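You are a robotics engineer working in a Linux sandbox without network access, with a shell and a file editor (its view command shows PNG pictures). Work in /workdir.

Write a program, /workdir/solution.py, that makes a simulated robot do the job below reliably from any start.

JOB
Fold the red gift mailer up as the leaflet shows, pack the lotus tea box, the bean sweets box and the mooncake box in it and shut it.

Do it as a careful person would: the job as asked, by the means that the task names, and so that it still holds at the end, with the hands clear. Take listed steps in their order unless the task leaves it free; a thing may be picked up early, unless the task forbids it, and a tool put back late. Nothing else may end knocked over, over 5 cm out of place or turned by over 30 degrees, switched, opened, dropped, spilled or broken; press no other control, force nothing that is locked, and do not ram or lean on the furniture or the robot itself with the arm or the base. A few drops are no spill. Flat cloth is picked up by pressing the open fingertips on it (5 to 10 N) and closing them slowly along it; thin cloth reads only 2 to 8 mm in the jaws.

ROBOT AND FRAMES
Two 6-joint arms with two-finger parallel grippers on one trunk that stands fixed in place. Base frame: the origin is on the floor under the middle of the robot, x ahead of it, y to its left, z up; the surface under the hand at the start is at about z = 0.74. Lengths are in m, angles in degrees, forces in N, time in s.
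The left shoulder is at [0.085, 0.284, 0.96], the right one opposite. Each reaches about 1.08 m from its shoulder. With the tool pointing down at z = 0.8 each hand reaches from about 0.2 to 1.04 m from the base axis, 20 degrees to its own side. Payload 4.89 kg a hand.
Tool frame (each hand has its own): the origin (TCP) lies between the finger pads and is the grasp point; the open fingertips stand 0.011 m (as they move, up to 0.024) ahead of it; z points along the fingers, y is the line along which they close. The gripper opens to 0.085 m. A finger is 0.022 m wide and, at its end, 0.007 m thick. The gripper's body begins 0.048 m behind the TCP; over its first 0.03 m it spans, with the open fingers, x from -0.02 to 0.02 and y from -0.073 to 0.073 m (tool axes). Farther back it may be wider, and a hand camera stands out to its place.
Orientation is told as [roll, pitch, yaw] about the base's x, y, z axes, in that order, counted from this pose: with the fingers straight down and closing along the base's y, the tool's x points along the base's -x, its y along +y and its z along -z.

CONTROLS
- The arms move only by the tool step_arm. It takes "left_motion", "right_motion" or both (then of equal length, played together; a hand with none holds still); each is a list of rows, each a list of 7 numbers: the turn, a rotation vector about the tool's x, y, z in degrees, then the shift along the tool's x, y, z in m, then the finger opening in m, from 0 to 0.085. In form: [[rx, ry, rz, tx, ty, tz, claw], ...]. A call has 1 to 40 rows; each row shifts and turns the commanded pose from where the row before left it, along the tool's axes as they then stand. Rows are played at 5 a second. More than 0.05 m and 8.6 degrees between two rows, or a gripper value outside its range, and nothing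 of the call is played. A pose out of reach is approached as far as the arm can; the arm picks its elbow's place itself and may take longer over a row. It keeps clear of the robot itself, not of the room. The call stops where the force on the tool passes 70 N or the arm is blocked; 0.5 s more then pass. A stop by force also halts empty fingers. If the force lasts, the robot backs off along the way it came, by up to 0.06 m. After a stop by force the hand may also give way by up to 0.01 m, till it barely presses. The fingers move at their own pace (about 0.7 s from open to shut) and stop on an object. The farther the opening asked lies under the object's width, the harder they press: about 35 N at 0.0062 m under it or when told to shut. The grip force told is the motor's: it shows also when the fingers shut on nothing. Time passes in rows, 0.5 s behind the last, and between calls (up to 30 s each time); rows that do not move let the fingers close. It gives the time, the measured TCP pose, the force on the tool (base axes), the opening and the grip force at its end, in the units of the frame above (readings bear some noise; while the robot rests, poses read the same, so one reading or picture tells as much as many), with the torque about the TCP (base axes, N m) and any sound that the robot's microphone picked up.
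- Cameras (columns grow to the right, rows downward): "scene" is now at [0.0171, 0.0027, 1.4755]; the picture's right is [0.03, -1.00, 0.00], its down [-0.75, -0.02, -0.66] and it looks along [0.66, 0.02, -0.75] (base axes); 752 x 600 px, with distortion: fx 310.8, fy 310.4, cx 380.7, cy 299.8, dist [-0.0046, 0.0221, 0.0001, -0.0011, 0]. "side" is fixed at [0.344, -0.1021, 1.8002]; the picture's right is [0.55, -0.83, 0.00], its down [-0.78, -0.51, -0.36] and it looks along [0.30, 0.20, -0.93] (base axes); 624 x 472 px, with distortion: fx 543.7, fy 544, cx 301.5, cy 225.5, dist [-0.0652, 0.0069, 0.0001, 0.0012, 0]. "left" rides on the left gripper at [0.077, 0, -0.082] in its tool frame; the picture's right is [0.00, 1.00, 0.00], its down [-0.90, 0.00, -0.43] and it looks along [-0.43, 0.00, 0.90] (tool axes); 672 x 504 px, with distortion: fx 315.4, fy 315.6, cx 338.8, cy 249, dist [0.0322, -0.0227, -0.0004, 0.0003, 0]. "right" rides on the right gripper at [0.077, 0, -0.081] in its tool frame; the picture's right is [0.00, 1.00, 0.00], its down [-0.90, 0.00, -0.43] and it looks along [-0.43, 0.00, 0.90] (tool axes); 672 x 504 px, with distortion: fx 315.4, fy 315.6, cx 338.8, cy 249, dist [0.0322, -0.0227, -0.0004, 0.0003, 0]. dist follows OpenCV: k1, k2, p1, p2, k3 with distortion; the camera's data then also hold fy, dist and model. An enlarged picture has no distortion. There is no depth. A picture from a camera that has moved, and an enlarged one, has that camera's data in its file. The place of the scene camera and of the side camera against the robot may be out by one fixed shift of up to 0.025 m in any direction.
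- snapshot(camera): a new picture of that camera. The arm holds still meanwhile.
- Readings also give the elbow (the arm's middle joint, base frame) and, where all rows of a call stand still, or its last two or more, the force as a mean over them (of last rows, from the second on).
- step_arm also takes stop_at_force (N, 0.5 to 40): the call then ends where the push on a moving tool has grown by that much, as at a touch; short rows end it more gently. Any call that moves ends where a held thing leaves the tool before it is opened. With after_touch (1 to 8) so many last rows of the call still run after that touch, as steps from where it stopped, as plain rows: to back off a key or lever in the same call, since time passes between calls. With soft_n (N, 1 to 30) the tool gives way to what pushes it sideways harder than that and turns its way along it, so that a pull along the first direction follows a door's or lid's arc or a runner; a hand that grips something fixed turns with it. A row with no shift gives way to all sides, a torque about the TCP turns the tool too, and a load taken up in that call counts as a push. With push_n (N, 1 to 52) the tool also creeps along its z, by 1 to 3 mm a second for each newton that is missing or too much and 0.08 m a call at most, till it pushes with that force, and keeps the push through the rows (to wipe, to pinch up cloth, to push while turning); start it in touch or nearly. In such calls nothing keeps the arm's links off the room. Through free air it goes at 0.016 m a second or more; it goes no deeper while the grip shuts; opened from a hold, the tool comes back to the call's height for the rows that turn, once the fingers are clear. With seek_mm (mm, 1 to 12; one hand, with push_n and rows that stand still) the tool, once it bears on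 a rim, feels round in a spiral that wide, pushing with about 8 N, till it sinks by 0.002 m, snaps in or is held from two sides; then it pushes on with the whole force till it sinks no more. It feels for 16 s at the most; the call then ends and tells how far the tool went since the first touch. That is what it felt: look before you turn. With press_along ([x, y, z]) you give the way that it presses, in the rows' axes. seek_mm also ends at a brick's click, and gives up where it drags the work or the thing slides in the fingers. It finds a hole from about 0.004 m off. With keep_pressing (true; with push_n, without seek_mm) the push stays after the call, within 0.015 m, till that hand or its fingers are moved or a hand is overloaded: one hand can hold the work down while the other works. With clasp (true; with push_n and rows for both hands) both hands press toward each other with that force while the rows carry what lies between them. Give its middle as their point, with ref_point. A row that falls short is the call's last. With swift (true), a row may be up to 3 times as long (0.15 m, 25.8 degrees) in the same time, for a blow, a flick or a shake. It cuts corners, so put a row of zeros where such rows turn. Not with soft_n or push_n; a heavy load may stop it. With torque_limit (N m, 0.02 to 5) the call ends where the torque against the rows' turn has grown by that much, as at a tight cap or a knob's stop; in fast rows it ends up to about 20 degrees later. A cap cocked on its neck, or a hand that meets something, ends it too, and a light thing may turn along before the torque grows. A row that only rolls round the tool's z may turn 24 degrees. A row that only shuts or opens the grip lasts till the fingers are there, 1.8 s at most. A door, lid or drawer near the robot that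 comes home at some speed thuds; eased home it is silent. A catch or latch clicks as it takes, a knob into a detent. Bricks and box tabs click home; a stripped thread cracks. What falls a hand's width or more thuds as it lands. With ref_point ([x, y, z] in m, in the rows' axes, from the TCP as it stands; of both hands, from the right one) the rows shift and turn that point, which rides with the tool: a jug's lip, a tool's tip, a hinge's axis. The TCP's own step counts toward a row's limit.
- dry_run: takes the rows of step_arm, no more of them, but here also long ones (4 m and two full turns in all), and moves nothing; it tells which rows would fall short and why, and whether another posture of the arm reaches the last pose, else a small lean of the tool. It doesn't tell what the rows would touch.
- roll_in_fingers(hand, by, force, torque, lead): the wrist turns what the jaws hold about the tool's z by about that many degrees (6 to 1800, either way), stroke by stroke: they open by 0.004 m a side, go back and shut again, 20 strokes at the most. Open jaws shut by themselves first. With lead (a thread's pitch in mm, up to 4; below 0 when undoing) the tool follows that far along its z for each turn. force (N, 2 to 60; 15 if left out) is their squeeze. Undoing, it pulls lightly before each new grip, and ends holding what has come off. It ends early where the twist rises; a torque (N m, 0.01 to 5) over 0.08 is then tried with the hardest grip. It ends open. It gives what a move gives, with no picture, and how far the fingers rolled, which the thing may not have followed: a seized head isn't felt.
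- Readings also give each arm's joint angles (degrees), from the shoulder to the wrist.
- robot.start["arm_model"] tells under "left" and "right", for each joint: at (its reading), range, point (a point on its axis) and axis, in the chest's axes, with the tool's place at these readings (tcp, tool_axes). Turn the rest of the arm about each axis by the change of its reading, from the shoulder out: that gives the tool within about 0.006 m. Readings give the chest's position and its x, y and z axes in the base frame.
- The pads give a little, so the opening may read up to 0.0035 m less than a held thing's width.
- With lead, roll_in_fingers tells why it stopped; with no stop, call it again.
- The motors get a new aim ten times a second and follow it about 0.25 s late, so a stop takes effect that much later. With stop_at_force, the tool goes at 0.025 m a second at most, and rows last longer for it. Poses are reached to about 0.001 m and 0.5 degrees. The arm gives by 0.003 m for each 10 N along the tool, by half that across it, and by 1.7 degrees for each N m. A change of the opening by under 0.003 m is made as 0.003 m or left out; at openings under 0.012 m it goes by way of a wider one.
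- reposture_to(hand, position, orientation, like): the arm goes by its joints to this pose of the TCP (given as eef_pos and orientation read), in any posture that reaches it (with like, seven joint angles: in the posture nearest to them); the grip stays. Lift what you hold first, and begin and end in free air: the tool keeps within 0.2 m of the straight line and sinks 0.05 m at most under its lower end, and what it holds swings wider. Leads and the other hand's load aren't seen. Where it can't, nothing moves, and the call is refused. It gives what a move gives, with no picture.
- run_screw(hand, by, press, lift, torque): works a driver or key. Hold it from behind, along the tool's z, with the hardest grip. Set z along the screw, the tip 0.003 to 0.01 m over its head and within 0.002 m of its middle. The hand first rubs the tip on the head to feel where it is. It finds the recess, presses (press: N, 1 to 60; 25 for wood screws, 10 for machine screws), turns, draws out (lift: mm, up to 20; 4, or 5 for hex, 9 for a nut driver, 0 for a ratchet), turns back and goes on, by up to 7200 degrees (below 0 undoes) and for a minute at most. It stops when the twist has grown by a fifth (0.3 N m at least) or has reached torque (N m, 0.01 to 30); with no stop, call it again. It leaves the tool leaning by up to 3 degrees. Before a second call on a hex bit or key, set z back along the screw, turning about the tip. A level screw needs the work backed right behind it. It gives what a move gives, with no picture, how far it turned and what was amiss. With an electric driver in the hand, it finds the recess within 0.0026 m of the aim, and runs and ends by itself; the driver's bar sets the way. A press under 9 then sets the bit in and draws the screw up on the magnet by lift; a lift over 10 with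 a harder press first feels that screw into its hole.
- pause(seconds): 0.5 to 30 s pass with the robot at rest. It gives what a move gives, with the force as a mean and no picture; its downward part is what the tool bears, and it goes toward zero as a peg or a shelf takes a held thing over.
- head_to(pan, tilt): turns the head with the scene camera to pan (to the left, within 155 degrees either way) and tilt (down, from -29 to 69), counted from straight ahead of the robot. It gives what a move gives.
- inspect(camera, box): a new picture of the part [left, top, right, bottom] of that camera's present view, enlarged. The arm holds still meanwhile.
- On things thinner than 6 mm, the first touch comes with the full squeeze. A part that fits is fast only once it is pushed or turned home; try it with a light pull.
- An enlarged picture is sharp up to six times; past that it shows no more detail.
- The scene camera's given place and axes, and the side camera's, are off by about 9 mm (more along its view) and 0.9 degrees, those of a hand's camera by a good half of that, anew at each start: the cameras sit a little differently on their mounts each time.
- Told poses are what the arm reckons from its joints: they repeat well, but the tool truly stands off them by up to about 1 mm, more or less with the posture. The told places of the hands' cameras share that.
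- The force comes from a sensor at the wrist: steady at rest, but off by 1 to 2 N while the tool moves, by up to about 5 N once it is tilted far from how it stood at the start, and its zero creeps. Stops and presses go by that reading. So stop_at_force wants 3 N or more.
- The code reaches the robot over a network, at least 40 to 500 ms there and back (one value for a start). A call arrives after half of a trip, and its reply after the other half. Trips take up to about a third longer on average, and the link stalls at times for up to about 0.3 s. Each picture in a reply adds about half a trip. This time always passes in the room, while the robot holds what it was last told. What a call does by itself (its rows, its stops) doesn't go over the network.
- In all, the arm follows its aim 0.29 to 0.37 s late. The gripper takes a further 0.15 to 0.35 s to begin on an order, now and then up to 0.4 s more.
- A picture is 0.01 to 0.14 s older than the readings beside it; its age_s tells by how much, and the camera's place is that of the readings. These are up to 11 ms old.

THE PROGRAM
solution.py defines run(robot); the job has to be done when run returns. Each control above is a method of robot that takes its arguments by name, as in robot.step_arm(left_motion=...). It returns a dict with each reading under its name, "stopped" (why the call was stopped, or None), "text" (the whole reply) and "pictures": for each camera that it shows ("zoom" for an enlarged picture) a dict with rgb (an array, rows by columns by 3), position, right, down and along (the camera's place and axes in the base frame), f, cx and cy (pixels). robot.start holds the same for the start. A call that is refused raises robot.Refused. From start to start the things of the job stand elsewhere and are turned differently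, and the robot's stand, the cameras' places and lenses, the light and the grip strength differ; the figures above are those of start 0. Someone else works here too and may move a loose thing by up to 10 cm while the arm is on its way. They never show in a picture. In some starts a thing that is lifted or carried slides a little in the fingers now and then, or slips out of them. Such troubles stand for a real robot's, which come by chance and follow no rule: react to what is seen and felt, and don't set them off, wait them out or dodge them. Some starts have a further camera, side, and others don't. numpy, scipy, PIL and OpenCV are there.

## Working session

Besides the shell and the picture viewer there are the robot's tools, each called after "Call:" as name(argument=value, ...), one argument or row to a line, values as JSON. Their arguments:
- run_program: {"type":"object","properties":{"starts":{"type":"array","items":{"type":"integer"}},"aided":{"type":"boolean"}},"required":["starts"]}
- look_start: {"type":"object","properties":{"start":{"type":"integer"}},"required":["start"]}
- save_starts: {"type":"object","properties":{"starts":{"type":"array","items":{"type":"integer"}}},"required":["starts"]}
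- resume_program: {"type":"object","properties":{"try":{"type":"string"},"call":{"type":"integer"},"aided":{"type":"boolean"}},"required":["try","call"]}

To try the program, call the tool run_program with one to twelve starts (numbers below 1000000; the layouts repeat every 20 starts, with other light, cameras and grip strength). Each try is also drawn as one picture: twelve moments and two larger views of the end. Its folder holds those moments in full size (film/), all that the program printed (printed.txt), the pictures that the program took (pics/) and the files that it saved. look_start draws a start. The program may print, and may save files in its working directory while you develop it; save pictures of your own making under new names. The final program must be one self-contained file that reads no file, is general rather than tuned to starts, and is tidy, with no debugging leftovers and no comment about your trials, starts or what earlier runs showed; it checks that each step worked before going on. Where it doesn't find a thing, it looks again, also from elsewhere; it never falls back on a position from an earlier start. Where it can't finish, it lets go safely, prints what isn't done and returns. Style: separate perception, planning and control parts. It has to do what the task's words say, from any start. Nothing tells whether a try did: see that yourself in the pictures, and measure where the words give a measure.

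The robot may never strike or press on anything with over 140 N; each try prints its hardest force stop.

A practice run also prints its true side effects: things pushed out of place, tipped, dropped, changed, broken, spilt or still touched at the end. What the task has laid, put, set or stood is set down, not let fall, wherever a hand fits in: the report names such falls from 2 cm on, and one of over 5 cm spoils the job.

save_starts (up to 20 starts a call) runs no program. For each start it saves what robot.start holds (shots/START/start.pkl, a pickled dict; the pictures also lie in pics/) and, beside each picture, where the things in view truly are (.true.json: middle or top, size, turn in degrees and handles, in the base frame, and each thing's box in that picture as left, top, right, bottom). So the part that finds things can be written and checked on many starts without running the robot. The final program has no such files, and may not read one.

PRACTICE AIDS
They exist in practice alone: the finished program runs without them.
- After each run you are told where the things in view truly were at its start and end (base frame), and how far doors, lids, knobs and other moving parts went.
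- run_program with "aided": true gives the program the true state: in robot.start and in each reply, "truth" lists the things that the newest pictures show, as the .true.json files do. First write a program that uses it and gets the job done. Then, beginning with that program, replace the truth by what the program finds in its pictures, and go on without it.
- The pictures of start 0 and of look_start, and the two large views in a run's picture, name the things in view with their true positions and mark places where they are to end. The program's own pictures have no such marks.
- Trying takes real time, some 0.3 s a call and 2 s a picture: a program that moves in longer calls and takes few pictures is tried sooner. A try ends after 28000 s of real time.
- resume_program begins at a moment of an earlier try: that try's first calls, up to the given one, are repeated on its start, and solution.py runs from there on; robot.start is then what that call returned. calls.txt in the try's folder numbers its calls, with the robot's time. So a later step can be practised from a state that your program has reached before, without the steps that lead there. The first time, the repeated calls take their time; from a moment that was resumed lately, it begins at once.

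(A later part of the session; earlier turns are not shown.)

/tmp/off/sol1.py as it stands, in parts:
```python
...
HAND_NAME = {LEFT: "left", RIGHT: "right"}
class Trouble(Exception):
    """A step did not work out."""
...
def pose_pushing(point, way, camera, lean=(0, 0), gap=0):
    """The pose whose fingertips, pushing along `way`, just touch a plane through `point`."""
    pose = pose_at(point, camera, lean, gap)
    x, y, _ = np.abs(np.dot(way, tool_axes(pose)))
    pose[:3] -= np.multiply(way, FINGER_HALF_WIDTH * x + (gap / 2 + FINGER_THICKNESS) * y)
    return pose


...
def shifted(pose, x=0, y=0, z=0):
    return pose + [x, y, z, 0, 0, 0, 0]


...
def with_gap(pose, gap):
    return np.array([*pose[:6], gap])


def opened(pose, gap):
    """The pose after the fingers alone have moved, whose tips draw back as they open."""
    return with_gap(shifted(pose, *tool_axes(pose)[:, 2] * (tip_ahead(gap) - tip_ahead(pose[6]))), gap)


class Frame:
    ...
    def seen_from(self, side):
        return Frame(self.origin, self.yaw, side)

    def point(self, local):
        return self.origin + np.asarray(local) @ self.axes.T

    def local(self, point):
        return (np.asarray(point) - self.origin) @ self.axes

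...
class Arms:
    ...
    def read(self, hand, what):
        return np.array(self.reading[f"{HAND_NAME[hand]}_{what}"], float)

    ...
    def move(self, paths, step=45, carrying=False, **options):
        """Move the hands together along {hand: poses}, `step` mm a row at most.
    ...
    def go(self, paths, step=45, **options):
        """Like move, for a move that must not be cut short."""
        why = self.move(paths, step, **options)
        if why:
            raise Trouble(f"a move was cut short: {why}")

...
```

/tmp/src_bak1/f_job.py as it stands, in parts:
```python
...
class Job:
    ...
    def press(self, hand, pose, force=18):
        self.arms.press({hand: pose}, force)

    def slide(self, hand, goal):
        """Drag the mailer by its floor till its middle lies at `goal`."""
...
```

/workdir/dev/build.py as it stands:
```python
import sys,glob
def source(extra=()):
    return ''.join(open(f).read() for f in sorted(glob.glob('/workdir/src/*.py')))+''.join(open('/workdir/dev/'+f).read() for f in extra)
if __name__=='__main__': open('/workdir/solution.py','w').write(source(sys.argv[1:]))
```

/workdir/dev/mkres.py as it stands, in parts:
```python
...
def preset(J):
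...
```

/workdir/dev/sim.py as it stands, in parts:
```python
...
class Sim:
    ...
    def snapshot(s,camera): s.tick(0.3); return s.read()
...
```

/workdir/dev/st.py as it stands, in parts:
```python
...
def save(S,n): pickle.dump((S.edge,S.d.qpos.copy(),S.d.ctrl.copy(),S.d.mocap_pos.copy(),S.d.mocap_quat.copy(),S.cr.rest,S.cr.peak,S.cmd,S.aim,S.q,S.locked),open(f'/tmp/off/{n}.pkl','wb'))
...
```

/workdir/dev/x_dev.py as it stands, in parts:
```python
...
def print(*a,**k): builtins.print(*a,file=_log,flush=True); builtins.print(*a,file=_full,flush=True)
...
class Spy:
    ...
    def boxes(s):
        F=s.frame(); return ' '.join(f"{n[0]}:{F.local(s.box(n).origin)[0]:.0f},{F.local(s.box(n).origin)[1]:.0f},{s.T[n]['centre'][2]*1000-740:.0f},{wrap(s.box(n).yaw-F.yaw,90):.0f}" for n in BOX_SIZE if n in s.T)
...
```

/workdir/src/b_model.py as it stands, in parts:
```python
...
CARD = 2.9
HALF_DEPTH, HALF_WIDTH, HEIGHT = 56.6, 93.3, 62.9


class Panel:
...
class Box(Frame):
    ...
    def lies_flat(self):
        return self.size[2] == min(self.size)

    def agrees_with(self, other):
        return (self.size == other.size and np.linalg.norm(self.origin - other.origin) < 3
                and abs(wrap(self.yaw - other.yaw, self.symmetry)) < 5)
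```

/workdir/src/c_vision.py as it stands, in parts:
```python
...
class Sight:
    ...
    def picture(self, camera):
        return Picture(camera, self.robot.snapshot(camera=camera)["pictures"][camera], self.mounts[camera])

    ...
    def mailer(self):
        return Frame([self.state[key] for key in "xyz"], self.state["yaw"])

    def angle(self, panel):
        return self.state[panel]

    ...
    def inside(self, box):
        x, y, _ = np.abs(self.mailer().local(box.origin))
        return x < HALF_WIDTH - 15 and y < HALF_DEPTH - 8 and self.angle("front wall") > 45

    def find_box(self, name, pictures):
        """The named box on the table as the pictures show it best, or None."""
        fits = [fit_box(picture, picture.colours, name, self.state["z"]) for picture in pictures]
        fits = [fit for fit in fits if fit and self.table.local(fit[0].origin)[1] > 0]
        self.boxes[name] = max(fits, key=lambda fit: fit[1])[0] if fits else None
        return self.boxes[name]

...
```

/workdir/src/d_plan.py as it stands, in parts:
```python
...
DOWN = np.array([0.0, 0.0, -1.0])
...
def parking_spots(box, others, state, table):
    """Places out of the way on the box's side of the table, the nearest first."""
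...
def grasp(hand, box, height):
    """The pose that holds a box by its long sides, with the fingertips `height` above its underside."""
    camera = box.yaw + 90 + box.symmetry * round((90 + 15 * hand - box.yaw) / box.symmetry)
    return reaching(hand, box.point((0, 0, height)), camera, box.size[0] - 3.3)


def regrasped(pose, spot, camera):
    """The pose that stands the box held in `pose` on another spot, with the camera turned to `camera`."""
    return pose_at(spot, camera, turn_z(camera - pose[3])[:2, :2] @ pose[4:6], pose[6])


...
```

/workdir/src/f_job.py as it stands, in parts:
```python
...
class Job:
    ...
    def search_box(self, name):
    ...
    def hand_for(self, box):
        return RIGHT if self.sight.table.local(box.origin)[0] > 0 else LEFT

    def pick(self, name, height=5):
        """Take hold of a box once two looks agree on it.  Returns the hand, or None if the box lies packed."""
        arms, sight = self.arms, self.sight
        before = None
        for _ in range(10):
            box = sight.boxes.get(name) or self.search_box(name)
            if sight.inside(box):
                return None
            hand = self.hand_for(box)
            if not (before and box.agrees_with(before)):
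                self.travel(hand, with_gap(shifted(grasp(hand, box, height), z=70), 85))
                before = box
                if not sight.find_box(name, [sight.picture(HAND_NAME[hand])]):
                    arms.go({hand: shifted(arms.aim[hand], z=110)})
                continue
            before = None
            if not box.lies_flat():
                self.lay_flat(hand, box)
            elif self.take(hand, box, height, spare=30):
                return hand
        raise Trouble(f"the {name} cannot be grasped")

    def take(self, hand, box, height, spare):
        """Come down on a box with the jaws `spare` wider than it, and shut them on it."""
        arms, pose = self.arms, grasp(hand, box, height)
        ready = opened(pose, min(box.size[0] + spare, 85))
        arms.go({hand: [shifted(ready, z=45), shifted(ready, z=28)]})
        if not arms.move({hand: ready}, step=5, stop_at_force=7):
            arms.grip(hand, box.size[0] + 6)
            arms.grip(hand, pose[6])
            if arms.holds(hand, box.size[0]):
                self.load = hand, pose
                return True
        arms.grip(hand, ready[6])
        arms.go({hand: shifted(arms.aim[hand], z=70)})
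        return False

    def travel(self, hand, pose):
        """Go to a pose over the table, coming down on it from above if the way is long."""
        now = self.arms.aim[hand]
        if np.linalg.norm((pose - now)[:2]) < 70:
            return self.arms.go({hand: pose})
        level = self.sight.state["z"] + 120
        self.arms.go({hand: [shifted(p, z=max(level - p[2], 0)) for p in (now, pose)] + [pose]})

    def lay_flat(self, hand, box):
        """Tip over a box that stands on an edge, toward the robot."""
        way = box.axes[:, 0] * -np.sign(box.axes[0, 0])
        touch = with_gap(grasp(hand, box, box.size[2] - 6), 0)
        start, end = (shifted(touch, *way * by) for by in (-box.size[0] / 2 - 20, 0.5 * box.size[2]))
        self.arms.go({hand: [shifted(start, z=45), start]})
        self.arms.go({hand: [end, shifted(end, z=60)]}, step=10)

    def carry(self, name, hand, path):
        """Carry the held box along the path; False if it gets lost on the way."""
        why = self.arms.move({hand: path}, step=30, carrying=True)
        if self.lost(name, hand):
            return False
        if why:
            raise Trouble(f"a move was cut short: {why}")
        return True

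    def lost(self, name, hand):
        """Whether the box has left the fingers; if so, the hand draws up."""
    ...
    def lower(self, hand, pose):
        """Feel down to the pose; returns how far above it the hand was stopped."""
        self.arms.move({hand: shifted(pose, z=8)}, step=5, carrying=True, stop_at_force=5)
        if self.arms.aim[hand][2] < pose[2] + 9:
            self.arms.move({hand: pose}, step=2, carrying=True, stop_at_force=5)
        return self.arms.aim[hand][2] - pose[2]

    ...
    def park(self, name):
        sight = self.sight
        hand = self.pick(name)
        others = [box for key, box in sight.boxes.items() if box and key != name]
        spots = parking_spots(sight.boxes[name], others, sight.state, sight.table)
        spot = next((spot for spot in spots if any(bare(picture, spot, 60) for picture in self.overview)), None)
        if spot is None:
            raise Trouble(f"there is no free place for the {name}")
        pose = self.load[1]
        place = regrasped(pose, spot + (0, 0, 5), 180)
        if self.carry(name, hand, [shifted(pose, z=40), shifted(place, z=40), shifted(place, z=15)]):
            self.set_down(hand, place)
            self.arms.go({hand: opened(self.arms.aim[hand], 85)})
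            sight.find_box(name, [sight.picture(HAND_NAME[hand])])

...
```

View /workdir/runs/031_start105/film.png

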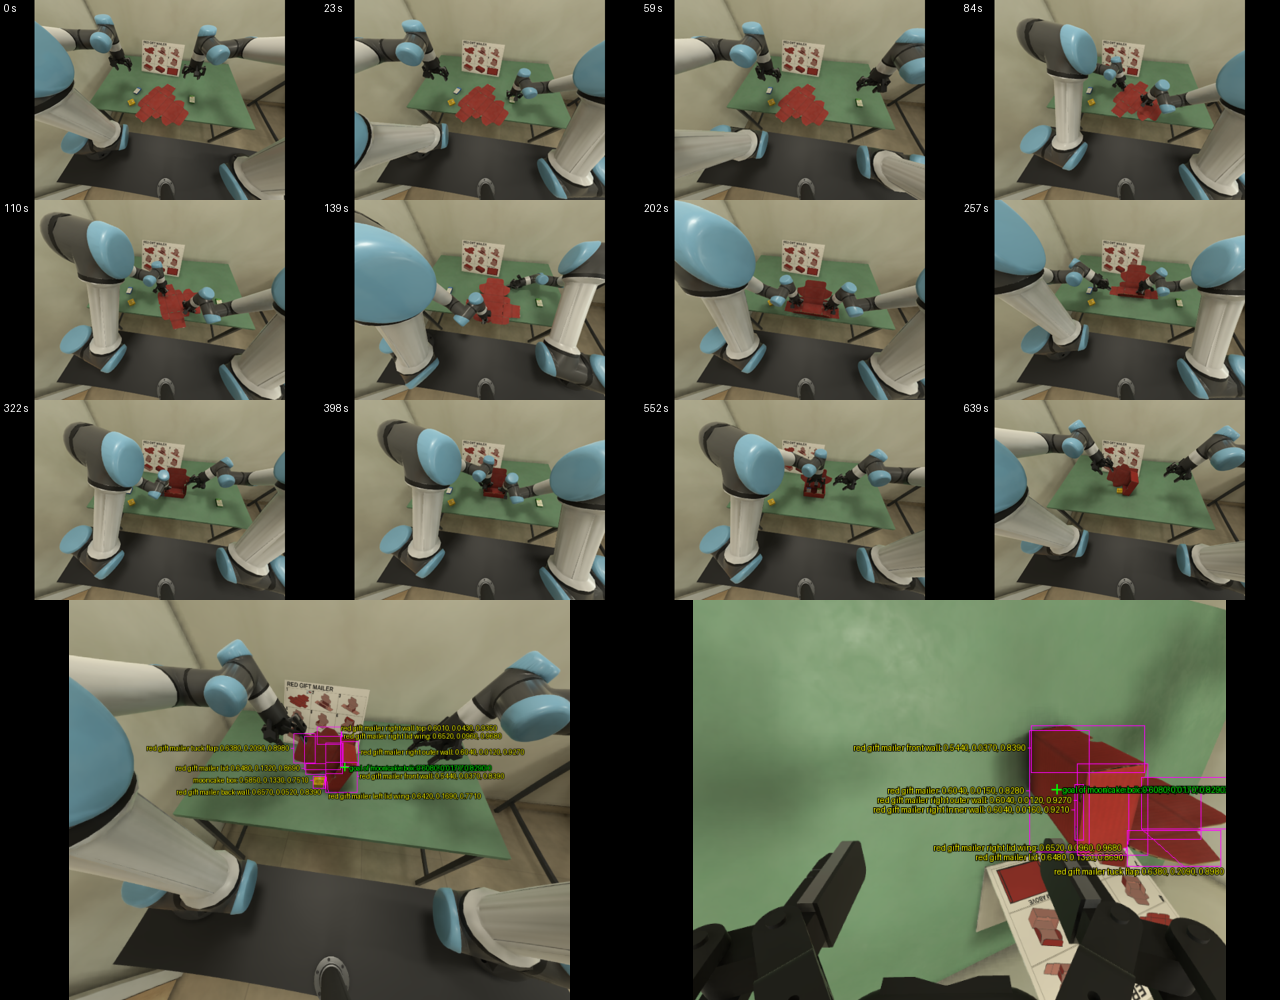

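```bash
cd /workdir/runs/031_start105; ls pics/*.png | tail -32 | xargs -n1 basename | tr '\n' ' '; echo; sed -n '96,125p;300,372p' calls.txt | tr '\n' ';' | sed 's/ s step_arm/a/g; s/ s snapshot/S/g'; python3 - <<'E'
from PIL import Image,ImageDraw
import glob,os
fs=sorted(glob.glob('pics/*.png'))[-20:]
W=Image.new('RGB',(5*336,4*252))
for i,f in enumerate(fs):
    im=Image.open(f).convert('RGB').resize((336,252)); ImageDraw.Draw(im).text((4,4),os.path.basename(f),fill='yellow'); W.paste(im,(i%5*336,i//5*252))
W.save('/tmp/m105.png')
E
```

```text
303_right.png 305_left.png 318_left.png 320_left.png 321_right.png 323_left.png 330_left.png 333_left.png 334_right.png 337_left.png 340_left.png 351_left.png 353_left.png 354_right.png 356_left.png 357_right.png 359_left.png 361_left.png 372_left.png 374_left.png 375_right.png 377_left.png 378_right.png 380_left.png 386_left.png 392_left.png 399_left.png 405_left.png 412_left.png 413_right.png 415_left.png 416_right.png 
96 165.2a;97 169.2a;98 169.4S;99 169.6S;100 175.8a;101 177.0a;102 177.9a;103 180.1a;104 182.1a;105 185.1a;106 189.8 s pause;107 192.6a;108 194.2a;109 198.4a;110 198.5S;111 198.8S;112 201.9a;113 203.1a;114 204.1a;115 208.1a;116 209.5a;117 211.7a;118 211.8S;119 212.1S;120 217.2a;121 218.4a;122 220.2a;123 224.2a;124 227.8 s pause;125 230.4a;300 543.0a;301 544.0a;302 545.4a;303 546.6a;304 549.4a;305 552.1a;306 552.3S;307 554.4a;308 554.6S;309 554.8S;310 557.3a;311 557.5S;312 557.7S;313 560.6a;314 560.8S;315 562.4a;316 562.5S;317 564.0a;318 566.0a;319 569.2a;320 571.0a;321 573.0a;322 576.7a;323 577.9a;324 580.1a;325 582.8a;326 582.9S;327 585.1a;328 585.2S;329 585.5S;330 587.9a;331 588.1S;332 588.3S;333 592.4a;334 592.5S;335 594.0a;336 595.5a;337 597.0a;338 598.1a;339 599.8a;340 599.9S;341 601.4a;342 603.0a;343 604.4a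;344 605.6a;345 607.3a;346 607.4S;347 609.0a;348 611.2a;349 612.6a;350 613.8a;351 615.4a;352 615.6S;353 617.1a;354 619.2a;355 620.6a;356 621.8a;357 623.4a;358 623.6S;359 625.8a;360 628.0a;361 629.4a;362 630.5a;363 632.7a;364 634.8a;365 634.9S;366 635.1S;367 638.5a;368 638.7S;369 639.0S;
```

View /tmp/m105.png

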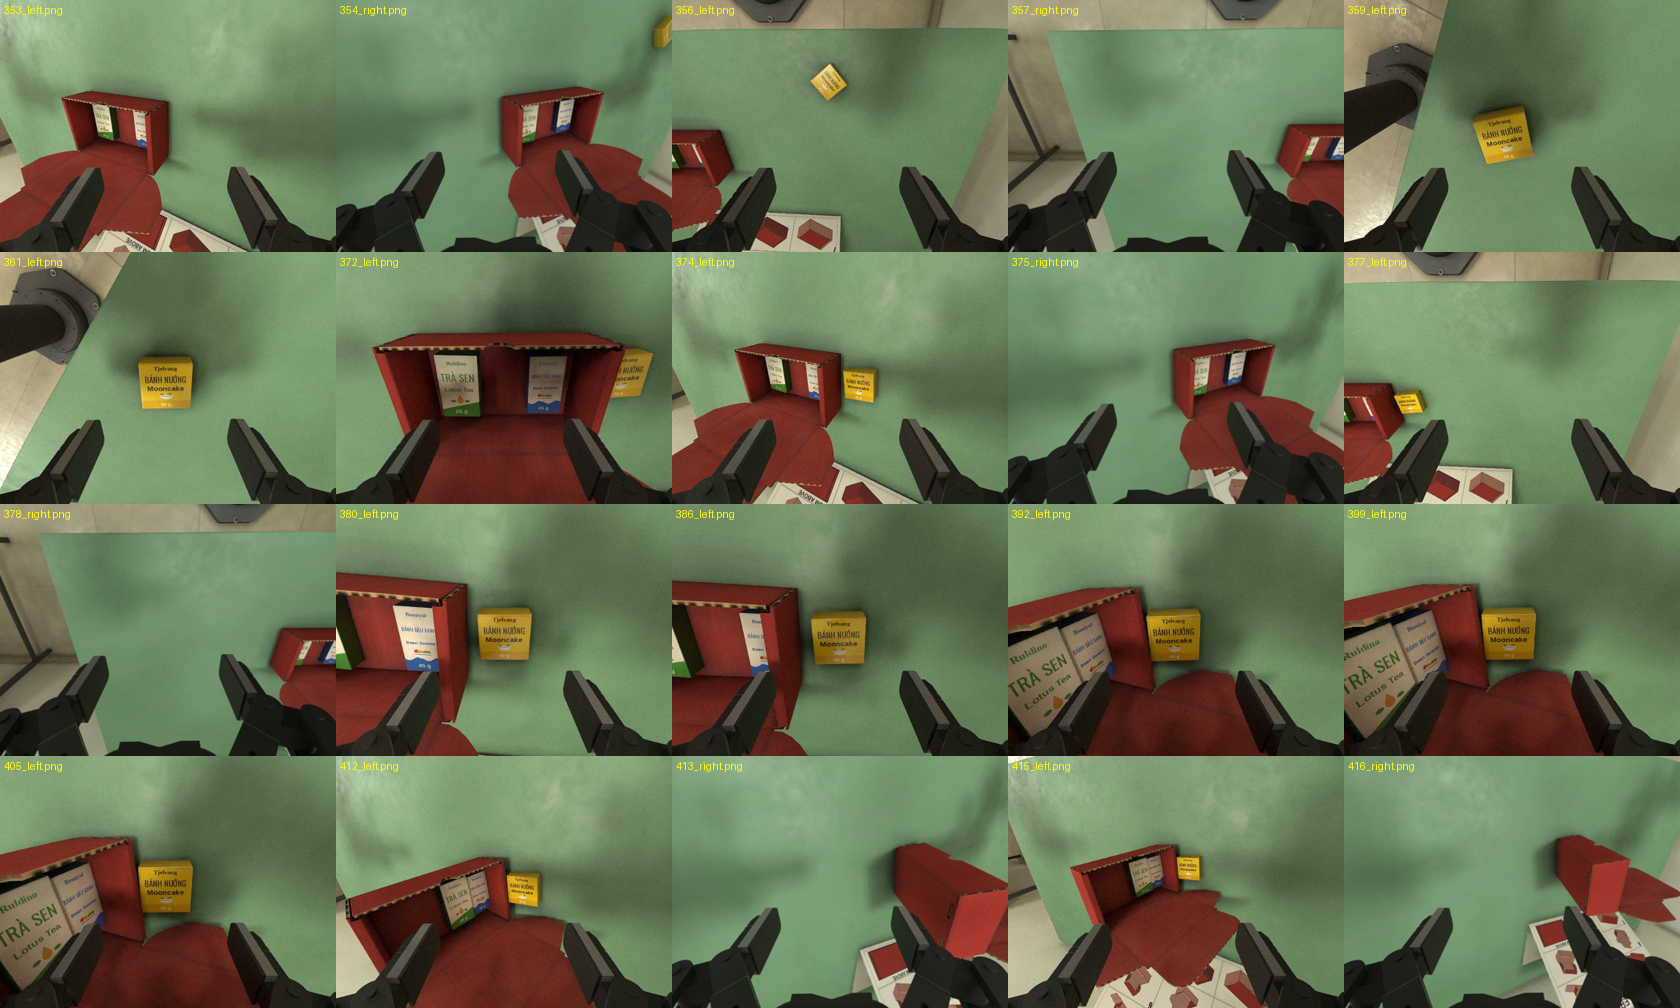

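```bash
cd /workdir; sed -n '40,97p' runs/031_start105/calls.txt | tr '\n' ';' | sed 's/ s step_arm/a/g; s/ s snapshot/S/g'; echo; cat > dev/x8.py <<'E'
def tune(J):
    if len(J.to_do)==15: J.to_do=J.to_do[:3]
E
python3 dev/build.py x_dev.py x8.py; grep -h -B3 -A3 "slipped" runs/02[3-7]_*/full.txt | cut -c1-170 | head -80
```

```text
40 62.0a;41 62.2S;42 62.4S;43 65.5a;44 66.7a;45 67.7a;46 71.5a;47 74.7a;48 77.9a;49 80.3a;50 80.5S;51 80.7S;52 84.4a;53 85.6a;54 86.6a;55 90.7a;56 92.1a;57 94.7a;58 94.9S;59 95.1S;60 98.2a;61 99.4a;62 100.4a;63 102.8a;64 104.2a;65 106.4a;66 106.6S;67 106.8S;68 110.3a;69 111.5a;70 112.5a;71 116.5a;72 117.9a;73 120.5a;74 120.6S;75 120.9S;76 124.0a;77 125.2a;78 126.2a;79 128.6a;80 130.0a;81 132.2a;82 132.3S;83 132.6S;84 137.9a;85 139.3a;86 140.7a;87 143.0a;88 144.2a;89 145.2a;90 148.8a;91 151.2a;92 152.4a;93 156.0a;94 160.7 s pause;95 164.0a;96 165.2a;97 169.2a;
#244 t494 L -433,214,3.0 F1,-0,0 w40 @588,-3,-90  stops so far: 1, the hardest at 70 N
#245 t495 L -433,214,3.0 F0,-0,0 w40 @588,-3,-90  stops so far: 1, the hardest at 70 N
#246 t498 L -323,80,76.5 F1,-0,0 w36 @588,-3,-90  stops so far: 1, the hardest at 70 N stopped in row 9 (left hand): the held thing left the tool; the commanded pose is n
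The bean sweets box slipped out of the fingers.
#247 t499 L -323,81,147.9 F0,-0,-0 w85 @588,-3,-90  stops so far: 1, the hardest at 70 N
#248 t501  @588,-3,-90  stops so far: 1, the hardest at 70 N
  box bean [720. 363. 740.] 100 (40, 75, 18) err [-0.  -0.9]
--
#28 t45 L -267,101,6.5 F-0,-0,-0 w58 @578,-108,-71 
#29 t47 L -268,101,5.2 F-0,-0,-0 w52 @578,-108,-71 
#30 t49 L -345,106,45.0 F0,1,0 w49 @578,-108,-71  stopped in row 6 (left hand): the held thing left the tool; the commanded pose is now the measured one
The mooncake box slipped out of the fingers.
#31 t50 L -345,105,115.0 F-1,0,-1 w85 @578,-108,-71 
#32 t52  @578,-108,-71 
  box moon [581. 199. 740.] 33 (52, 52, 22) err [-0.5  1.5]
--
#244 t468 L -382,186,5.3 F0,-0,-1 w40 @585,-1,-90 
#245 t469 L -382,186,5.3 F0,0,-0 w40 @585,-1,-90 
#246 t471 L -332,112,67.9 F-0,-0,-1 w37 @585,-1,-90  stopped in row 6 (left hand): the held thing left the tool; the commanded pose is now the measured one
The bean sweets box slipped out of the fingers.
#247 t473 L -331,113,139.5 F-0,-0,-2 w85 @585,-1,-90 
#248 t475  @585,-1,-90 
  box bean [754. 370. 740.] 90 (40, 75, 18) err [-1.7  0.7]
--
#15 t22 L -218,236,6.4 F0,0,0 w46 @658,-91,-73 
#16 t24 L -218,236,5.6 F0,0,1 w40 @658,-91,-73 
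#17 t27 L -373,268,45.1 F-0,0,-0 w36 @658,-91,-73  stopped in row 8 (left hand): the held thing left the tool; the commanded pose is now the measured one
The bean sweets box slipped out of the fingers.
#18 t29 L -374,268,116.7 F0,0,0 w85 @658,-91,-73 
#19 t31  @658,-91,-73 
  box bean [809. 282. 740.] 79 (40, 75, 18) err [-2.6 -0.7]
--
#15 t27 L -221,124,6.4 F1,-0,0 w46 @574,-89,-63 
#16 t29 L -221,124,5.6 F0,0,0 w40 @574,-89,-63 
#17 t31 L -242,158,45.2 F1,-0,-0 w37 @574,-89,-63  stopped in row 5 (left hand): the held thing left the tool; the commanded pose is now the measured one
The bean sweets box slipped out of the fingers.
#18 t32 L -243,158,115.4 F0,0,-1 w37 @574,-89,-63 
#19 t36  @574,-89,-63 
  box bean [585. 165. 740.] -10 (40, 75, 18) err [ 0.7 -0.4]
--
#220 t483 R 424,-17,5.3 F-0,-0,0 w44 @595,-2,-90 
#221 t484 R 424,-17,5.3 F-0,-0,0 w44 @595,-2,-90 
#222 t486 R 372,-19,59.0 F0,-0,0 w42 @595,-2,-90  stopped in row 5 (right hand): the held thing left the tool; the commanded pose is now the measured one
The lotus tea box slipped out of the fingers.
#223 t488 R 372,-19,129.3 F-0,-0,-0 w42 @595,-2,-90 
#224 t490  @595,-2,-90 
#225 t493 R -0,-9,100.4 F0,-1,0 w85 @595,-2,-90 
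--
#238 t512 R 423,-16,5.1 F0,0,1 w44 @595,-2,-90 
#239 t514 R 423,-16,5.1 F-0,-1,0 w44 @595,-2,-90 
#240 t516 R 312,-20,69.6 F-0,-0,-0 w41 @595,-2,-90  stopped in row 7 (right hand): the held thing left the tool; the commanded pose is now the measured one
The lotus tea box slipped out of the fingers.
#241 t518 R 312,-21,139.6 F-0,0,-0 w42 @595,-2,-90 
#242 t521  @595,-2,-90 
#243 t523 R -1,-11,99.6 F-0,-0,0 w85 @595,-2,-90 
--
#15 t28 R 350,432,7.3 F-0,-0,0 w51 @665,188,-124 
#16 t30 R 350,432,6.3 F-0,-0,0 w45 @665,188,-124 
#17 t32 R 371,425,45.6 F-0,-0,-0 w42 @665,188,-124  stopped in row 5 (right hand): the held thing left the tool; the commanded pose is now the measured one
The lotus tea box slipped out of the fingers.
#18 t34 R 372,425,116.0 F-0,0,-1 w42 @665,188,-124 
#19 t37  @665,188,-124 
  box lotu [ 827. -342.  740.] -16 (45, 80, 20) err [0.7 1.6]
--
#299 t558 R 382,221,7.0 F1,1,0 w44 @586,0,-89 
#300 t559 R 382,221,7.0 F1,0,0 w44 @586,0,-89 
#301 t561 R 325,123,64.1 F1,0,-0 w42 @586,0,-89  stopped in row 7 (right hand): the held thing left the tool; the commanded pose is now the measured one
The lotus tea box slipped out of the fingers.
#302 t562 R 325,122,133.6 F1,0,-1 w42 @586,0,-89 
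#303 t564  @586,0,-89 
#304 t567 R 1,-10,101.1 F0,-0,0 w85 @586,0,-89 
```

Call:
run_program(
  starts=[105],
  aided=true,
)

```text
start 105: the program ran to its end; ended at 188 s after 101 calls; force stops 0; side effects: none; picture: runs/032_start105/film.png
truly, at the start (base frame, m): red gift mailer middle [0.479, 0.139, 0.741], turned 149.0 degrees; lotus tea box middle [0.531, -0.168, 0.75], turned 88.0 degrees; red gift mailer inside top [0.477, 0.136, 0.743], turned 149.0 degrees; bean sweets box middle [0.558, 0.343, 0.749], turned 70.0 degrees; mooncake box middle [0.422, 0.356, 0.751], turned 38.0 degrees; red gift mailer left lid wing middle [0.481, -0.065, 0.741], turned to 0.0 degrees (shut 90.0, open 0.0); red gift mailer left back ear middle [0.534, 0.006, 0.741], turned to 0.0 degrees (shut 90.0, open 0.0); red gift mailer left inner wall middle [0.646, 0.041, 0.741], turned to 0.0 degrees (shut 90.0, open 0.0); red gift mailer left wall top middle [0.617, 0.058, 0.741], turned to 0.0 degrees (shut 90.0, open 0.0); red gift mailer left outer wall middle [0.587, 0.076, 0.741], turned to -0.0 degrees (shut 90.0, open 0.0); red gift mailer lid middle [0.39, -0.011, 0.741], turned to -0.0 degrees (shut 90.0, open 0.0); red gift mailer right front ear middle [0.424, 0.272, 0.741], turned to -0.0 degrees (shut 90.0, open 0.0); red gift mailer front wall middle [0.524, 0.215, 0.741], turned to 0.0 degrees (shut 90.0, open 0.0); red gift mailer back wall middle [0.434, 0.063, 0.741], turned to -0.0 degrees (shut 90.0, open 0.0); red gift mailer tuck flap middle [0.348, -0.082, 0.741], turned to -0.0 degrees (shut 90.0, open 0.0); red gift mailer left front ear middle [0.622, 0.156, 0.741], turned to -0.0 degrees (shut 90.0, open 0.0)
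truly, at the end (base frame, m): red gift mailer middle [0.407, 0.003, 0.742], turned -90.0 degrees; lotus tea box middle [0.527, -0.402, 0.75], turned 90.0 degrees; red gift mailer inside top [0.411, 0.003, 0.743], turned -90.0 degrees; bean sweets box middle [0.552, 0.419, 0.749], turned 90.0 degrees; mooncake box middle [0.422, 0.356, 0.751], turned 38.0 degrees; red gift mailer left lid wing middle [0.492, 0.108, 0.857], turned to 0.1 degrees (shut 90.0, open 0.0); red gift mailer right lid wing middle [0.49, -0.103, 0.857], turned to 0.1 degrees (shut 90.0, open 0.0); red gift mailer left wall top middle [0.408, 0.163, 0.742], turned to 0.1 degrees (shut 90.0, open 0.0); red gift mailer left front ear middle [0.321, 0.119, 0.743], turned to 1.4 degrees (shut 90.0, open 0.0); red gift mailer left inner wall middle [0.409, 0.197, 0.742], turned to 0.0 degrees (shut 90.0, open 0.0); red gift mailer right wall top middle [0.406, -0.157, 0.742], turned to 0.1 degrees (shut 90.0, open 0.0); red gift mailer right inner wall middle [0.405, -0.191, 0.742], turned to -0.0 degrees (shut 90.0, open 0.0); red gift mailer right front ear middle [0.319, -0.111, 0.742], turned to 0.1 degrees (shut 90.0, open 0.0); red gift mailer left outer wall middle [0.408, 0.128, 0.742], turned to -0.1 degrees (shut 90.0, open 0.0); red gift mailer right outer wall middle [0.406, -0.122, 0.742], turned to 0.0 degrees (shut 90.0, open 0.0); red gift mailer left back ear middle [0.472, 0.117, 0.771], turned to -1.2 degrees (shut 90.0, open 0.0)
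truly, parts that move: red gift mailer left lid wing turns from 90 (shut) to 0 (open) degrees: 0 at the start, 0 to 0.1 on the way, 0.1 at the end; red gift mailer left back ear turns from 90 (shut) to 0 (open) degrees: 0 at the start, -3.1 to 0.1 on the way, -1.2 at the end; red gift mailer left inner wall turns from 90 (shut) to 0 (open) degrees: 0 at the start, 0 to 0 on the way, 0 at the end; red gift mailer left wall top turns from 90 (shut) to 0 (open) degrees: 0 at the start, 0 to 0.4 on the way, 0.1 at the end; red gift mailer left outer wall turns from 90 (shut) to 0 (open) degrees: -0 at the start, -0.1 to -0 on the way, -0.1 at the end; red gift mailer lid turns from 90 (shut) to 0 (open) degrees: -0 at the start, -0 to 13.1 on the way, 1.3 at the end; red gift mailer right front ear turns from 90 (shut) to 0 (open) degrees: -0 at the start, -0 to 0.1 on the way, 0.1 at the end; red gift mailer front wall turns from 90 (shut) to 0 (open) degrees: 0 at the start, -4.1 to 1 on the way, 1 at the end
```

```bash
cd /workdir; grep -l "passed its limit" runs/*/full.txt; grep -h -m1 -B3 -A1 "passed its limit" runs/02[3-9]_*/full.txt | cut -c1-230; echo; awk '/^-- fold up the back/{c++} c==1' runs/032_start105/full.txt | head -34 | cut -c1-150; cat dev/mkres.py; cat dev/x_res.py | cut -c1-300
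```

```text
runs/023_start27/full.txt
-- roll the left wall over its ears
#178 t375 R 91,6,16.0 F2,1,0 w30 @589,1,-90 
#179 t377 R 90,6,16.3 F2,1,-0 w9 @589,0,-90 riw89
#180 t380 L -242,1,25.2 F0,-2,2 w10 | R 90,6,16.3 F2,1,-0 w9 @589,0,-90  stops so far: 1, the hardest at 70 N stopped in row 9 (left hand): the force on the tool passed its limit at 70 N (the readings are from after the stop); the
#180 t380 left wall over: X F3 @589,0,-90   stops so far: 1, the hardest at 70 N stopped in row 9 (left hand): the force on the tool passed its limit at 70 N (the readings are from after the 

-- fold up the back wall
#45 t68 L 56,-84,7.7 F-1,-0,1 | R -57,105,7.3 F0,1,-0 @479,139,149 
#46 t69 L 56,-84,2.8 F1,0,10 | R -57,105,2.6 F1,1,7 @479,139,149 
#47 t70 L 56,-84,2.6 F1,1,13 | R -57,105,2.5 F2,2,9 @479,139,149 
#48 t74 L 46,-71,2.8 F3,-4,11 | R -68,119,2.9 F4,-1,9 @539,1,149 
#49 t76 L 45,-71,99.5 F-1,-0,0 | R -68,119,98.9 F0,0,-1 @539,0,149 
#50 t78  @539,0,149 
  look True 0.94 [-0.3 -0.3] -0.1 
#53 t82 L -5,-100,8.0 F0,-0,1 | R 4,121,7.2 F0,1,0 @539,0,149 
#54 t83 L -5,-100,2.9 F1,0,7 | R 3,120,2.9 F1,1,6 @539,0,149 
#55 t84 L -5,-100,2.7 F2,1,11 | R 3,120,2.7 F1,2,9 @539,0,149 
#56 t88 L 33,-94,3.0 F-5,-1,10 | R -20,120,2.7 F6,2,11 @543,3,-162 
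#57 t89 L 36,-95,99.4 F-1,1,-0 | R -20,119,98.4 F1,-0,-1 @543,3,-162 
#58 t92  @543,3,-162 
  look True 0.88 [-0.6 -0.5] -0.5 
#61 t96 L -35,-94,7.8 F-0,1,2 | R 35,115,7.2 F1,0,-0 @543,3,-162 
#62 t97 L -34,-94,3.3 F-1,-3,6 | R 35,115,3.1 F2,0,8 @543,3,-162 
#63 t98 L -34,-94,3.0 F0,-1,11 | R 35,115,2.9 F2,0,10 @543,3,-162 
#64 t100 L -26,-97,2.6 F-5,0,11 | R 44,113,2.9 F-3,2,10 @472,0,-162 
#65 t102 L -25,-97,99.0 F-1,0,-0 | R 45,112,98.8 F1,0,-1 @470,0,-162 
#66 t104  @470,0,-162 
  look True 0.89 [-0.3 -0.7] -0.4 
#69 t108 L -86,-58,8.5 F-0,-0,1 | R 86,80,7.4 F1,-0,-0 @470,0,-162 
#70 t109 L -86,-58,3.4 F1,-1,6 | R 86,80,3.1 F2,1,7 @470,0,-162 
#71 t110 L -86,-58,3.2 F2,-2,11 | R 86,80,3.0 F2,1,10 @470,0,-162 
#72 t114 L -77,-69,3.0 F-3,4,10 | R 78,89,2.4 F5,-5,12 @471,-1,-104 
#73 t115 L -75,-72,98.2 F-0,1,0 | R 77,89,98.5 F0,-1,-1 @471,0,-104 
#74 t118  @471,0,-104 
  look True 0.89 [-1.1 -1.3] -0.2 
#77 t121 L -108,10,8.7 F0,1,1 | R 112,9,7.0 F0,-1,-0 @471,0,-104 
#78 t122 L -108,10,3.1 F-0,-2,8 | R 112,9,2.9 F1,-2,6 @471,0,-104 
#79 t124 L -108,10,3.0 F-0,-2,9 | R 112,9,2.7 F1,-3,9 @471,0,-104 
#80 t126 L -109,-4,3.0 F-2,6,10 | R 112,9,2.7 F2,3,12 @411,1,-91 
#81 t127 L -110,-6,98.9 F-0,1,1 | R 112,7,98.7 F0,-1,-1 @410,1,-91 
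"""mkres.py <run dir> <call> <step> [skip-until method] -> dev/x_res.py, presets the job for resume_program"""
import sys,glob,pickle,re,numpy as np
d,call,step=sys.argv[1],int(sys.argv[2]),int(sys.argv[3]); skip=sys.argv[4] if len(sys.argv)>4 else None
fs=sorted(glob.glob(f'/workdir/runs/{d}/look_*.pkl')); f=next((f for f in fs if int(f[-7:-4])>call),fs[-1]); D=pickle.load(open(f,'rb'))
m=re.search(r'edge ([\d.]+) ([-\d.]+)',open(f'/workdir/runs/{d}/log.txt').read())
open('/workdir/dev/x_res.py','w').write(f'''
def preset(J):
    V=J.sight; V.state={ {k:round(float(v),2) for k,v in D['state'].items()} }; V.fixed={D['fixed'] or 'set()'}
    V.mounts.update({{k:np.array(v) for k,v in { {k:v.round(3).tolist() for k,v in D['mounts'].items()} }.items()}}); V.table=Frame(({m[1]},0,740),{m[2]}); print('  calib edge {m[1]} {m[2]}')
    J.overview=[0]; J.to_do=J.to_do[{step}:]; skip={skip!r}
    if skip:
        A=J.arms; f=getattr(J,skip); A.go=A.press=A.wait=lambda *a,**k:None
        def g(*a):
            del A.go,A.press,A.wait; setattr(J,skip,f); return f(*a)
        setattr(J,skip,g)
''')
print(f,D['fixed'])

def preset(J):
    V=J.sight; V.state={'x': 609.71, 'y': 1.12, 'z': 738.74, 'yaw': -90.49, 'front wall': 75.92, 'back wall': 73.55, 'lid': 0.0, 'tuck flap': 0.0, 'left front ear': 86.27, 'left back ear': 83.73, 'left lid wing': 0.0, 'left outer wall': 0.0, 'left wall top': 0.0, 'left inner wall': 0.0, 'right front
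    V.mounts.update({k:np.array(v) for k,v in {'left': [0.229, 0.001, -0.259, -1.5, 3.959, 5.468], 'right': [0.12, 0.57, 0.18, 6.704, -3.745, -5.142], 'scene': [0.0, 0.0, 0.0, 0.0, 0.0, 0.0]}.items()}); V.table=Frame((532.0,0,740),-90.2); print('  calib edge 532.0 -90.2')
    J.overview=[0]; J.to_do=J.to_do[6:]; skip='latch_side'
    if skip:
        A=J.arms; f=getattr(J,skip); A.go=A.press=A.wait=lambda *a,**k:None
        def g(*a):
            del A.go,A.press,A.wait; setattr(J,skip,f); return f(*a)
        setattr(J,skip,g)
```

```bash
cd /workdir; cat > solution.py <<'E'
def run(robot):
    open('o.txt','w').write(robot.start['text'])
    for c in ('scene','left','right','side'): robot.snapshot(camera=c)
E
```

```text
(no output)
```

Call:
resume_program(
  try="031_start105",
  call=46,
)

```text
start 105: the program ran to its end; ended at 73 s after 4 calls; force stops 1, the hardest at 70 N; side effects: gift box front is still touched; gift box back is still touched; gift box lid is still touched; picture: runs/033_start105/film.png
truly, at the start (base frame, m): red gift mailer middle [0.479, 0.139, 0.741], turned 149.0 degrees; lotus tea box middle [0.531, -0.168, 0.75], turned 88.0 degrees; red gift mailer inside top [0.477, 0.136, 0.743], turned 149.0 degrees; bean sweets box middle [0.558, 0.343, 0.749], turned 70.0 degrees; mooncake box middle [0.422, 0.356, 0.751], turned 38.0 degrees; red gift mailer left lid wing middle [0.481, -0.065, 0.741], turned to 0.0 degrees (shut 90.0, open 0.0); red gift mailer left back ear middle [0.534, 0.006, 0.741], turned to 0.0 degrees (shut 90.0, open 0.0); red gift mailer left inner wall middle [0.646, 0.041, 0.741], turned to 0.0 degrees (shut 90.0, open 0.0); red gift mailer left wall top middle [0.617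, 0.058, 0.741], turned to 0.0 degrees (shut 90.0, open 0.0); red gift mailer left outer wall middle [0.587, 0.076, 0.741], turned to -0.0 degrees (shut 90.0, open 0.0); red gift mailer lid middle [0.39, -0.011, 0.741], turned to -0.0 degrees (shut 90.0, open 0.0); red gift mailer right front ear middle [0.424, 0.272, 0.741], turned to -0.0 degrees (shut 90.0, open 0.0); red gift mailer front wall middle [0.524, 0.215, 0.741], turned to 0.0 degrees (shut 90.0, open 0.0); red gift mailer back wall middle [0.434, 0.063, 0.741], turned to -0.0 degrees (shut 90.0, open 0.0); red gift mailer tuck flap middle [0.348, -0.082, 0.741], turned to -0.0 degrees (shut 90.0, open 0.0); red gift mailer left front ear middle [0.622, 0.156, 0.741], turned to -0.0 degrees (shut 90.0, open 0.0)
truly, at the end (base frame, m): red gift mailer middle [0.536, 0.018, 0.742], turned 149.0 degrees; lotus tea box middle [0.527, -0.401, 0.75], turned 90.0 degrees; red gift mailer inside top [0.534, 0.014, 0.743], turned 149.0 degrees; bean sweets box middle [0.552, 0.418, 0.749], turned 90.0 degrees; mooncake box middle [0.422, 0.356, 0.751], turned 38.0 degrees; red gift mailer front wall middle [0.581, 0.093, 0.741], turned to 0.0 degrees (shut 90.0, open 0.0); red gift mailer left back ear middle [0.59, -0.116, 0.742], turned to 0.1 degrees (shut 90.0, open 0.0); red gift mailer left lid wing middle [0.536, -0.186, 0.742], turned to 0.1 degrees (shut 90.0, open 0.0); red gift mailer right front ear middle [0.482, 0.151, 0.742], turned to 0.1 degrees (shut 90.0, open 0.0); red gift mailer back wall middle [0.49, -0.058, 0.742], turned to -0.0 degrees (shut 90.0, open 0.0); red gift mailer lid middle [0.446, -0.132, 0.741], turned to 0.0 degrees (shut 90.0, open 0.0); red gift mailer right outer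 wall middle [0.429, 0.082, 0.742], turned to 0.0 degrees (shut 90.0, open 0.0); red gift mailer right wall top middle [0.399, 0.1, 0.742], turned to 0.0 degrees (shut 90.0, open 0.0); red gift mailer left outer wall middle [0.643, -0.047, 0.742], turned to 0.0 degrees (shut 90.0, open 0.0); red gift mailer tuck flap middle [0.403, -0.203, 0.742], turned to 0.0 degrees (shut 90.0, open 0.0); red gift mailer left wall top middle [0.673, -0.065, 0.742], turned to -0.0 degrees (shut 90.0, open 0.0)
truly, parts that move: red gift mailer left lid wing turns from 90 (shut) to 0 (open) degrees: 0 at the start, 0 to 0.1 on the way, 0.1 at the end; red gift mailer left back ear turns from 90 (shut) to 0 (open) degrees: 0 at the start, 0 to 0.1 on the way, 0.1 at the end; red gift mailer left inner wall turns from 90 (shut) to 0 (open) degrees: 0 at the start, 0 to 0 on the way, 0 at the end; red gift mailer left wall top turns from 90 (shut) to 0 (open) degrees: 0 at the start, 0 to 0 on the way, -0 at the end; red gift mailer left outer wall turns from 90 (shut) to 0 (open) degrees: -0 at the start, -0 to -0 on the way, 0 at the end; red gift mailer lid turns from 90 (shut) to 0 (open) degrees: -0 at the start, -0 to -0 on the way, 0 at the end; red gift mailer right front ear turns from 90 (shut) to 0 (open) degrees: -0 at the start, -0 to 0.1 on the way, 0.1 at the end; red gift mailer front wall turns from 90 (shut) to 0 (open) degrees: 0 at the start, 0 to 0 on the way, 0 at the end
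```

```bash
cd /workdir; python3 dev/build.py; ls runs/033_start105; cut -c1-260 runs/033_start105/o.txt
```

```text
calls.txt
film
film.png
o.txt
pics
printed.txt
solution.py
t: 71.5
left_eef_pos: [0.5305, 0.1085, 0.7678]
left_orientation: [-15.0, 0.1, -0.5]
left_wrist_force: [-0.4, -2.7, 7.3]
left_wrist_torque: [-0.05, 0.05, 0.0]
left_width: 0.0088
left_grip_force: 0.0
left_joint angles: [13.3, 29.7, 0.0, 118.7, 151.6, 75.4, 13.3]
left_elbow: [0.263, 0.365, 1.3289]
right_eef_pos: [0.5292, -0.1235, 0.7669]
right_orientation: [15.5, 0.0, -0.1]
right_wrist_force: [-1.1, -0.1, 0.2]
right_wrist_torque: [0.08, -0.07, -0.01]
right_width: 0.0
right_grip_force: 30.9
right_joint angles: [11.5, 29.0, 0.0, 120.3, 152.5, 74.8, 11.9]
right_elbow: [0.261, -0.3721, 1.332]
left joints allow a turn about the tool's z of: [180.0, -160.0]
right joints allow a turn about the tool's z of: [160.0, -180.0]
chest position: [-0.0001, 0.0003, 0.9599]
chest axes: [[1.0, -0.0001, 0.0001], [0.0001, 1.0, -0.0002], [-0.0001, 0.0002, 1.0]]
head pan, tilt: [8.1, 56.2]
stops so far: 1, the hardest at 70 N
stopped in row 16 (left hand): the force on the tool passed its limit at 70 N (the readings are from after the stop); the commanded pose is now the measured one
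```

```bash
cd /workdir; python3 - <<'E'
p='src/f_job.py'; s=open(p).read()
a=s.index('    def pick(self'); b=s.index('    def take(self')
s=s[:a]+'''    def pick(self, name, height=5):
        """Take hold of a box once two looks agree on it.  Returns the hand, or None if the box lies packed."""
        arms, sight = self.arms, self.sight
        before = missed = None
        for _ in range(14):
            box = sight.boxes.get(name) or self.search_box(name)
            if sight.inside(box):
                return None
            hand = self.hand_for(box)
            if sight.beside(box):
                self.slide(name, hand, way_from_mailer(box, sight.mailer()))
            elif not box.agrees_with(before):
                self.travel(hand, with_gap(shifted(grasp(hand, box, height), z=70), 85))
                before = box
                if not sight.find_box(name, [sight.picture(HAND_NAME[hand])]):
                    arms.go({hand: shifted(arms.aim[hand], z=110)})
                continue
            elif not box.lies_flat():
                self.lay_flat(hand, box)
            elif box.agrees_with(missed) and sight.others(name):
                self.slide(name, hand, way_from_others(box, sight.others(name)))
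            elif self.take(hand, box, height, spare=30):
                return hand
            before, missed = None, box
        raise Trouble(f"the {name} cannot be grasped")

'''+s[b:]
s=s.replace('''    def carry(self''','''    def slide(self, name, hand, way):
        """Draw a box that the open hand cannot get round over the table, with a fingertip on its top."""
        arms, f = self.arms, self.sight.mailer().seen_from(hand)
        touch = on_box(self.sight.boxes[name], f)
        self.sight.boxes[name] = None
        self.travel(hand, f(shifted(touch, x=80, z=110)))
        arms.go({hand: f(shifted(touch, x=20, z=40))}, step=25)
        self.lower(hand, f(shifted(touch, z=-12)))
        arms.press({hand: arms.aim[hand]}, 5)
        arms.go({hand: [shifted(arms.aim[hand], *way[:2], z) for z in (0, 15, 90)]}, step=15)

    def carry(self''')
s=s.replace('''        others = [box for key, box in sight.boxes.items() if box and key != name]
        spots = parking_spots(sight.boxes[name], others, sight.state, sight.table)''','''        spots = parking_spots(sight.boxes[name], sight.others(name), sight.state, sight.table)''')
open(p,'w').write(s)
p='src/d_plan.py'; s=open(p).read()
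s=s.replace('''def regrasped(''','''def on_box(box, mailer):
    """The shut fingertips on a box's top, with the hand leaning away from the mailer."""
    x, y, z = mailer.local(box.point((0, 0, box.size[2])))
    return pose_pushing((max(x - 7, HALF_WIDTH + 14), y, z), DOWN, 0, (35, 0))


def way_from_mailer(box, mailer):
    x = mailer.local(box.origin)[0]
    return mailer.axes[:, 0] * (np.copysign(ELBOW_ROOM + 45, x) - x)


def way_from_others(box, others):
    way = min((box.origin - other.origin for other in others), key=np.linalg.norm)
    return way * 60 / max(np.linalg.norm(way), 1)


def regrasped(''')
open(p,'w').write(s)
p='src/c_vision.py'; s=open(p).read()
s=s.replace('''    def find_box(self, name, pictures):''','''    def beside(self, box):
        """Whether a box lies so near the folded mailer that the open hand would hit that."""
        x, y, _ = np.abs(self.mailer().local(box.origin))
        return x < ELBOW_ROOM and y < 170 and self.angle("front wall") > 45

    def others(self, name):
        return [box for key, box in self.boxes.items() if box and key != name]

    def find_box(self, name, pictures):''')
open(p,'w').write(s)
p='src/b_model.py'; s=open(p).read()
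s=s.replace('''HALF_DEPTH, HALF_WIDTH, HEIGHT = 56.6, 93.3, 62.9
''','''HALF_DEPTH, HALF_WIDTH, HEIGHT = 56.6, 93.3, 62.9
ELBOW_ROOM = 235     # how far to the side of the mailer's middle the open hand clears its walls and wings
''')
s=s.replace('''        return (self.size == other.size and np.linalg.norm(self.origin - other.origin) < 3
''','''        return (other is not None and self.size == other.size and np.linalg.norm(self.origin - other.origin) < 3
''')
open(p,'w').write(s)
E
sed -i 's/ELBOW_ROOM/HAND_ROOM/g' src/*.py; sed -i 's/HAND_ROOM = 235     #/HAND_ROOM = 235      #/' src/b_model.py
cat > dev/x9.py <<'E'
def tune(J):
    preset(J); J.to_do=J.to_do[:3]; drops=DROPS; real=J.carry
    def carry(name,hand,path):
        if len(path)==4 and drops.get(name):
            x=drops[name].pop(0); a,b=path[1],path[2]; p=a+(b-a)*(240-x)/(240-42)
            J.arms.move({hand:[path[0],a,p]},step=30,carrying=True); J.arms.move({hand:[opened(p,p[6]+10)]*3}); r=J.lost(name,hand)
            J.robot.snapshot(camera=HAND_NAME[hand]); print('DROP',name,x,J.robot.boxes(),J.robot.T[name].get('tilt')); return not r
        return real(name,hand,path)
    J.carry=carry
E
echo 'DROPS={LOTUS:[150,112],BEAN:[125,200],MOONCAKE:[133,102]}' > dev/x_drops.py
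tail -3 runs/030_start80/calls.txt; python3 dev/mkres.py 030_start80 239 8; cut -c1-700 dev/x_res.py | sed -n 3p; python3 dev/build.py x_dev.py x_res.py x_drops.py x9.py; awk 'length>120 {print FILENAME": "FNR}' src/*.py
```

```text
238 457.0 s snapshot
239 457.4 s snapshot
240 478.5 s pause
/workdir/runs/030_start80/look_239.pkl {'right inner wall', 'left inner wall', 'right wall top', 'left wall top', 'left outer wall', 'right back ear', 'right outer wall', 'left back ear', 'right front ear', 'left front ear'}
    V=J.sight; V.state={'x': 584.62, 'y': 0.36, 'z': 739.79, 'yaw': -89.96, 'front wall': 87.95, 'back wall': 86.28, 'lid': 0.0, 'tuck flap': 0.0, 'left front ear': 90.0, 'left back ear': 90.0, 'left lid wing': 0.0, 'left outer wall': 90.0, 'left wall top': 88.0, 'left inner wall': 92.0, 'right front ear': 90.0, 'right back ear': 90.0, 'right lid wing': 0.0, 'right outer wall': 90.0, 'right wall top': 88.0, 'right inner wall': 92.0}; V.fixed={'right inner wall', 'left inner wall', 'right wall top', 'left wall top', 'left outer wall', 'right back ear', 'right outer wall', 'left back ear', 'right front ear', 'left front ear'}
```

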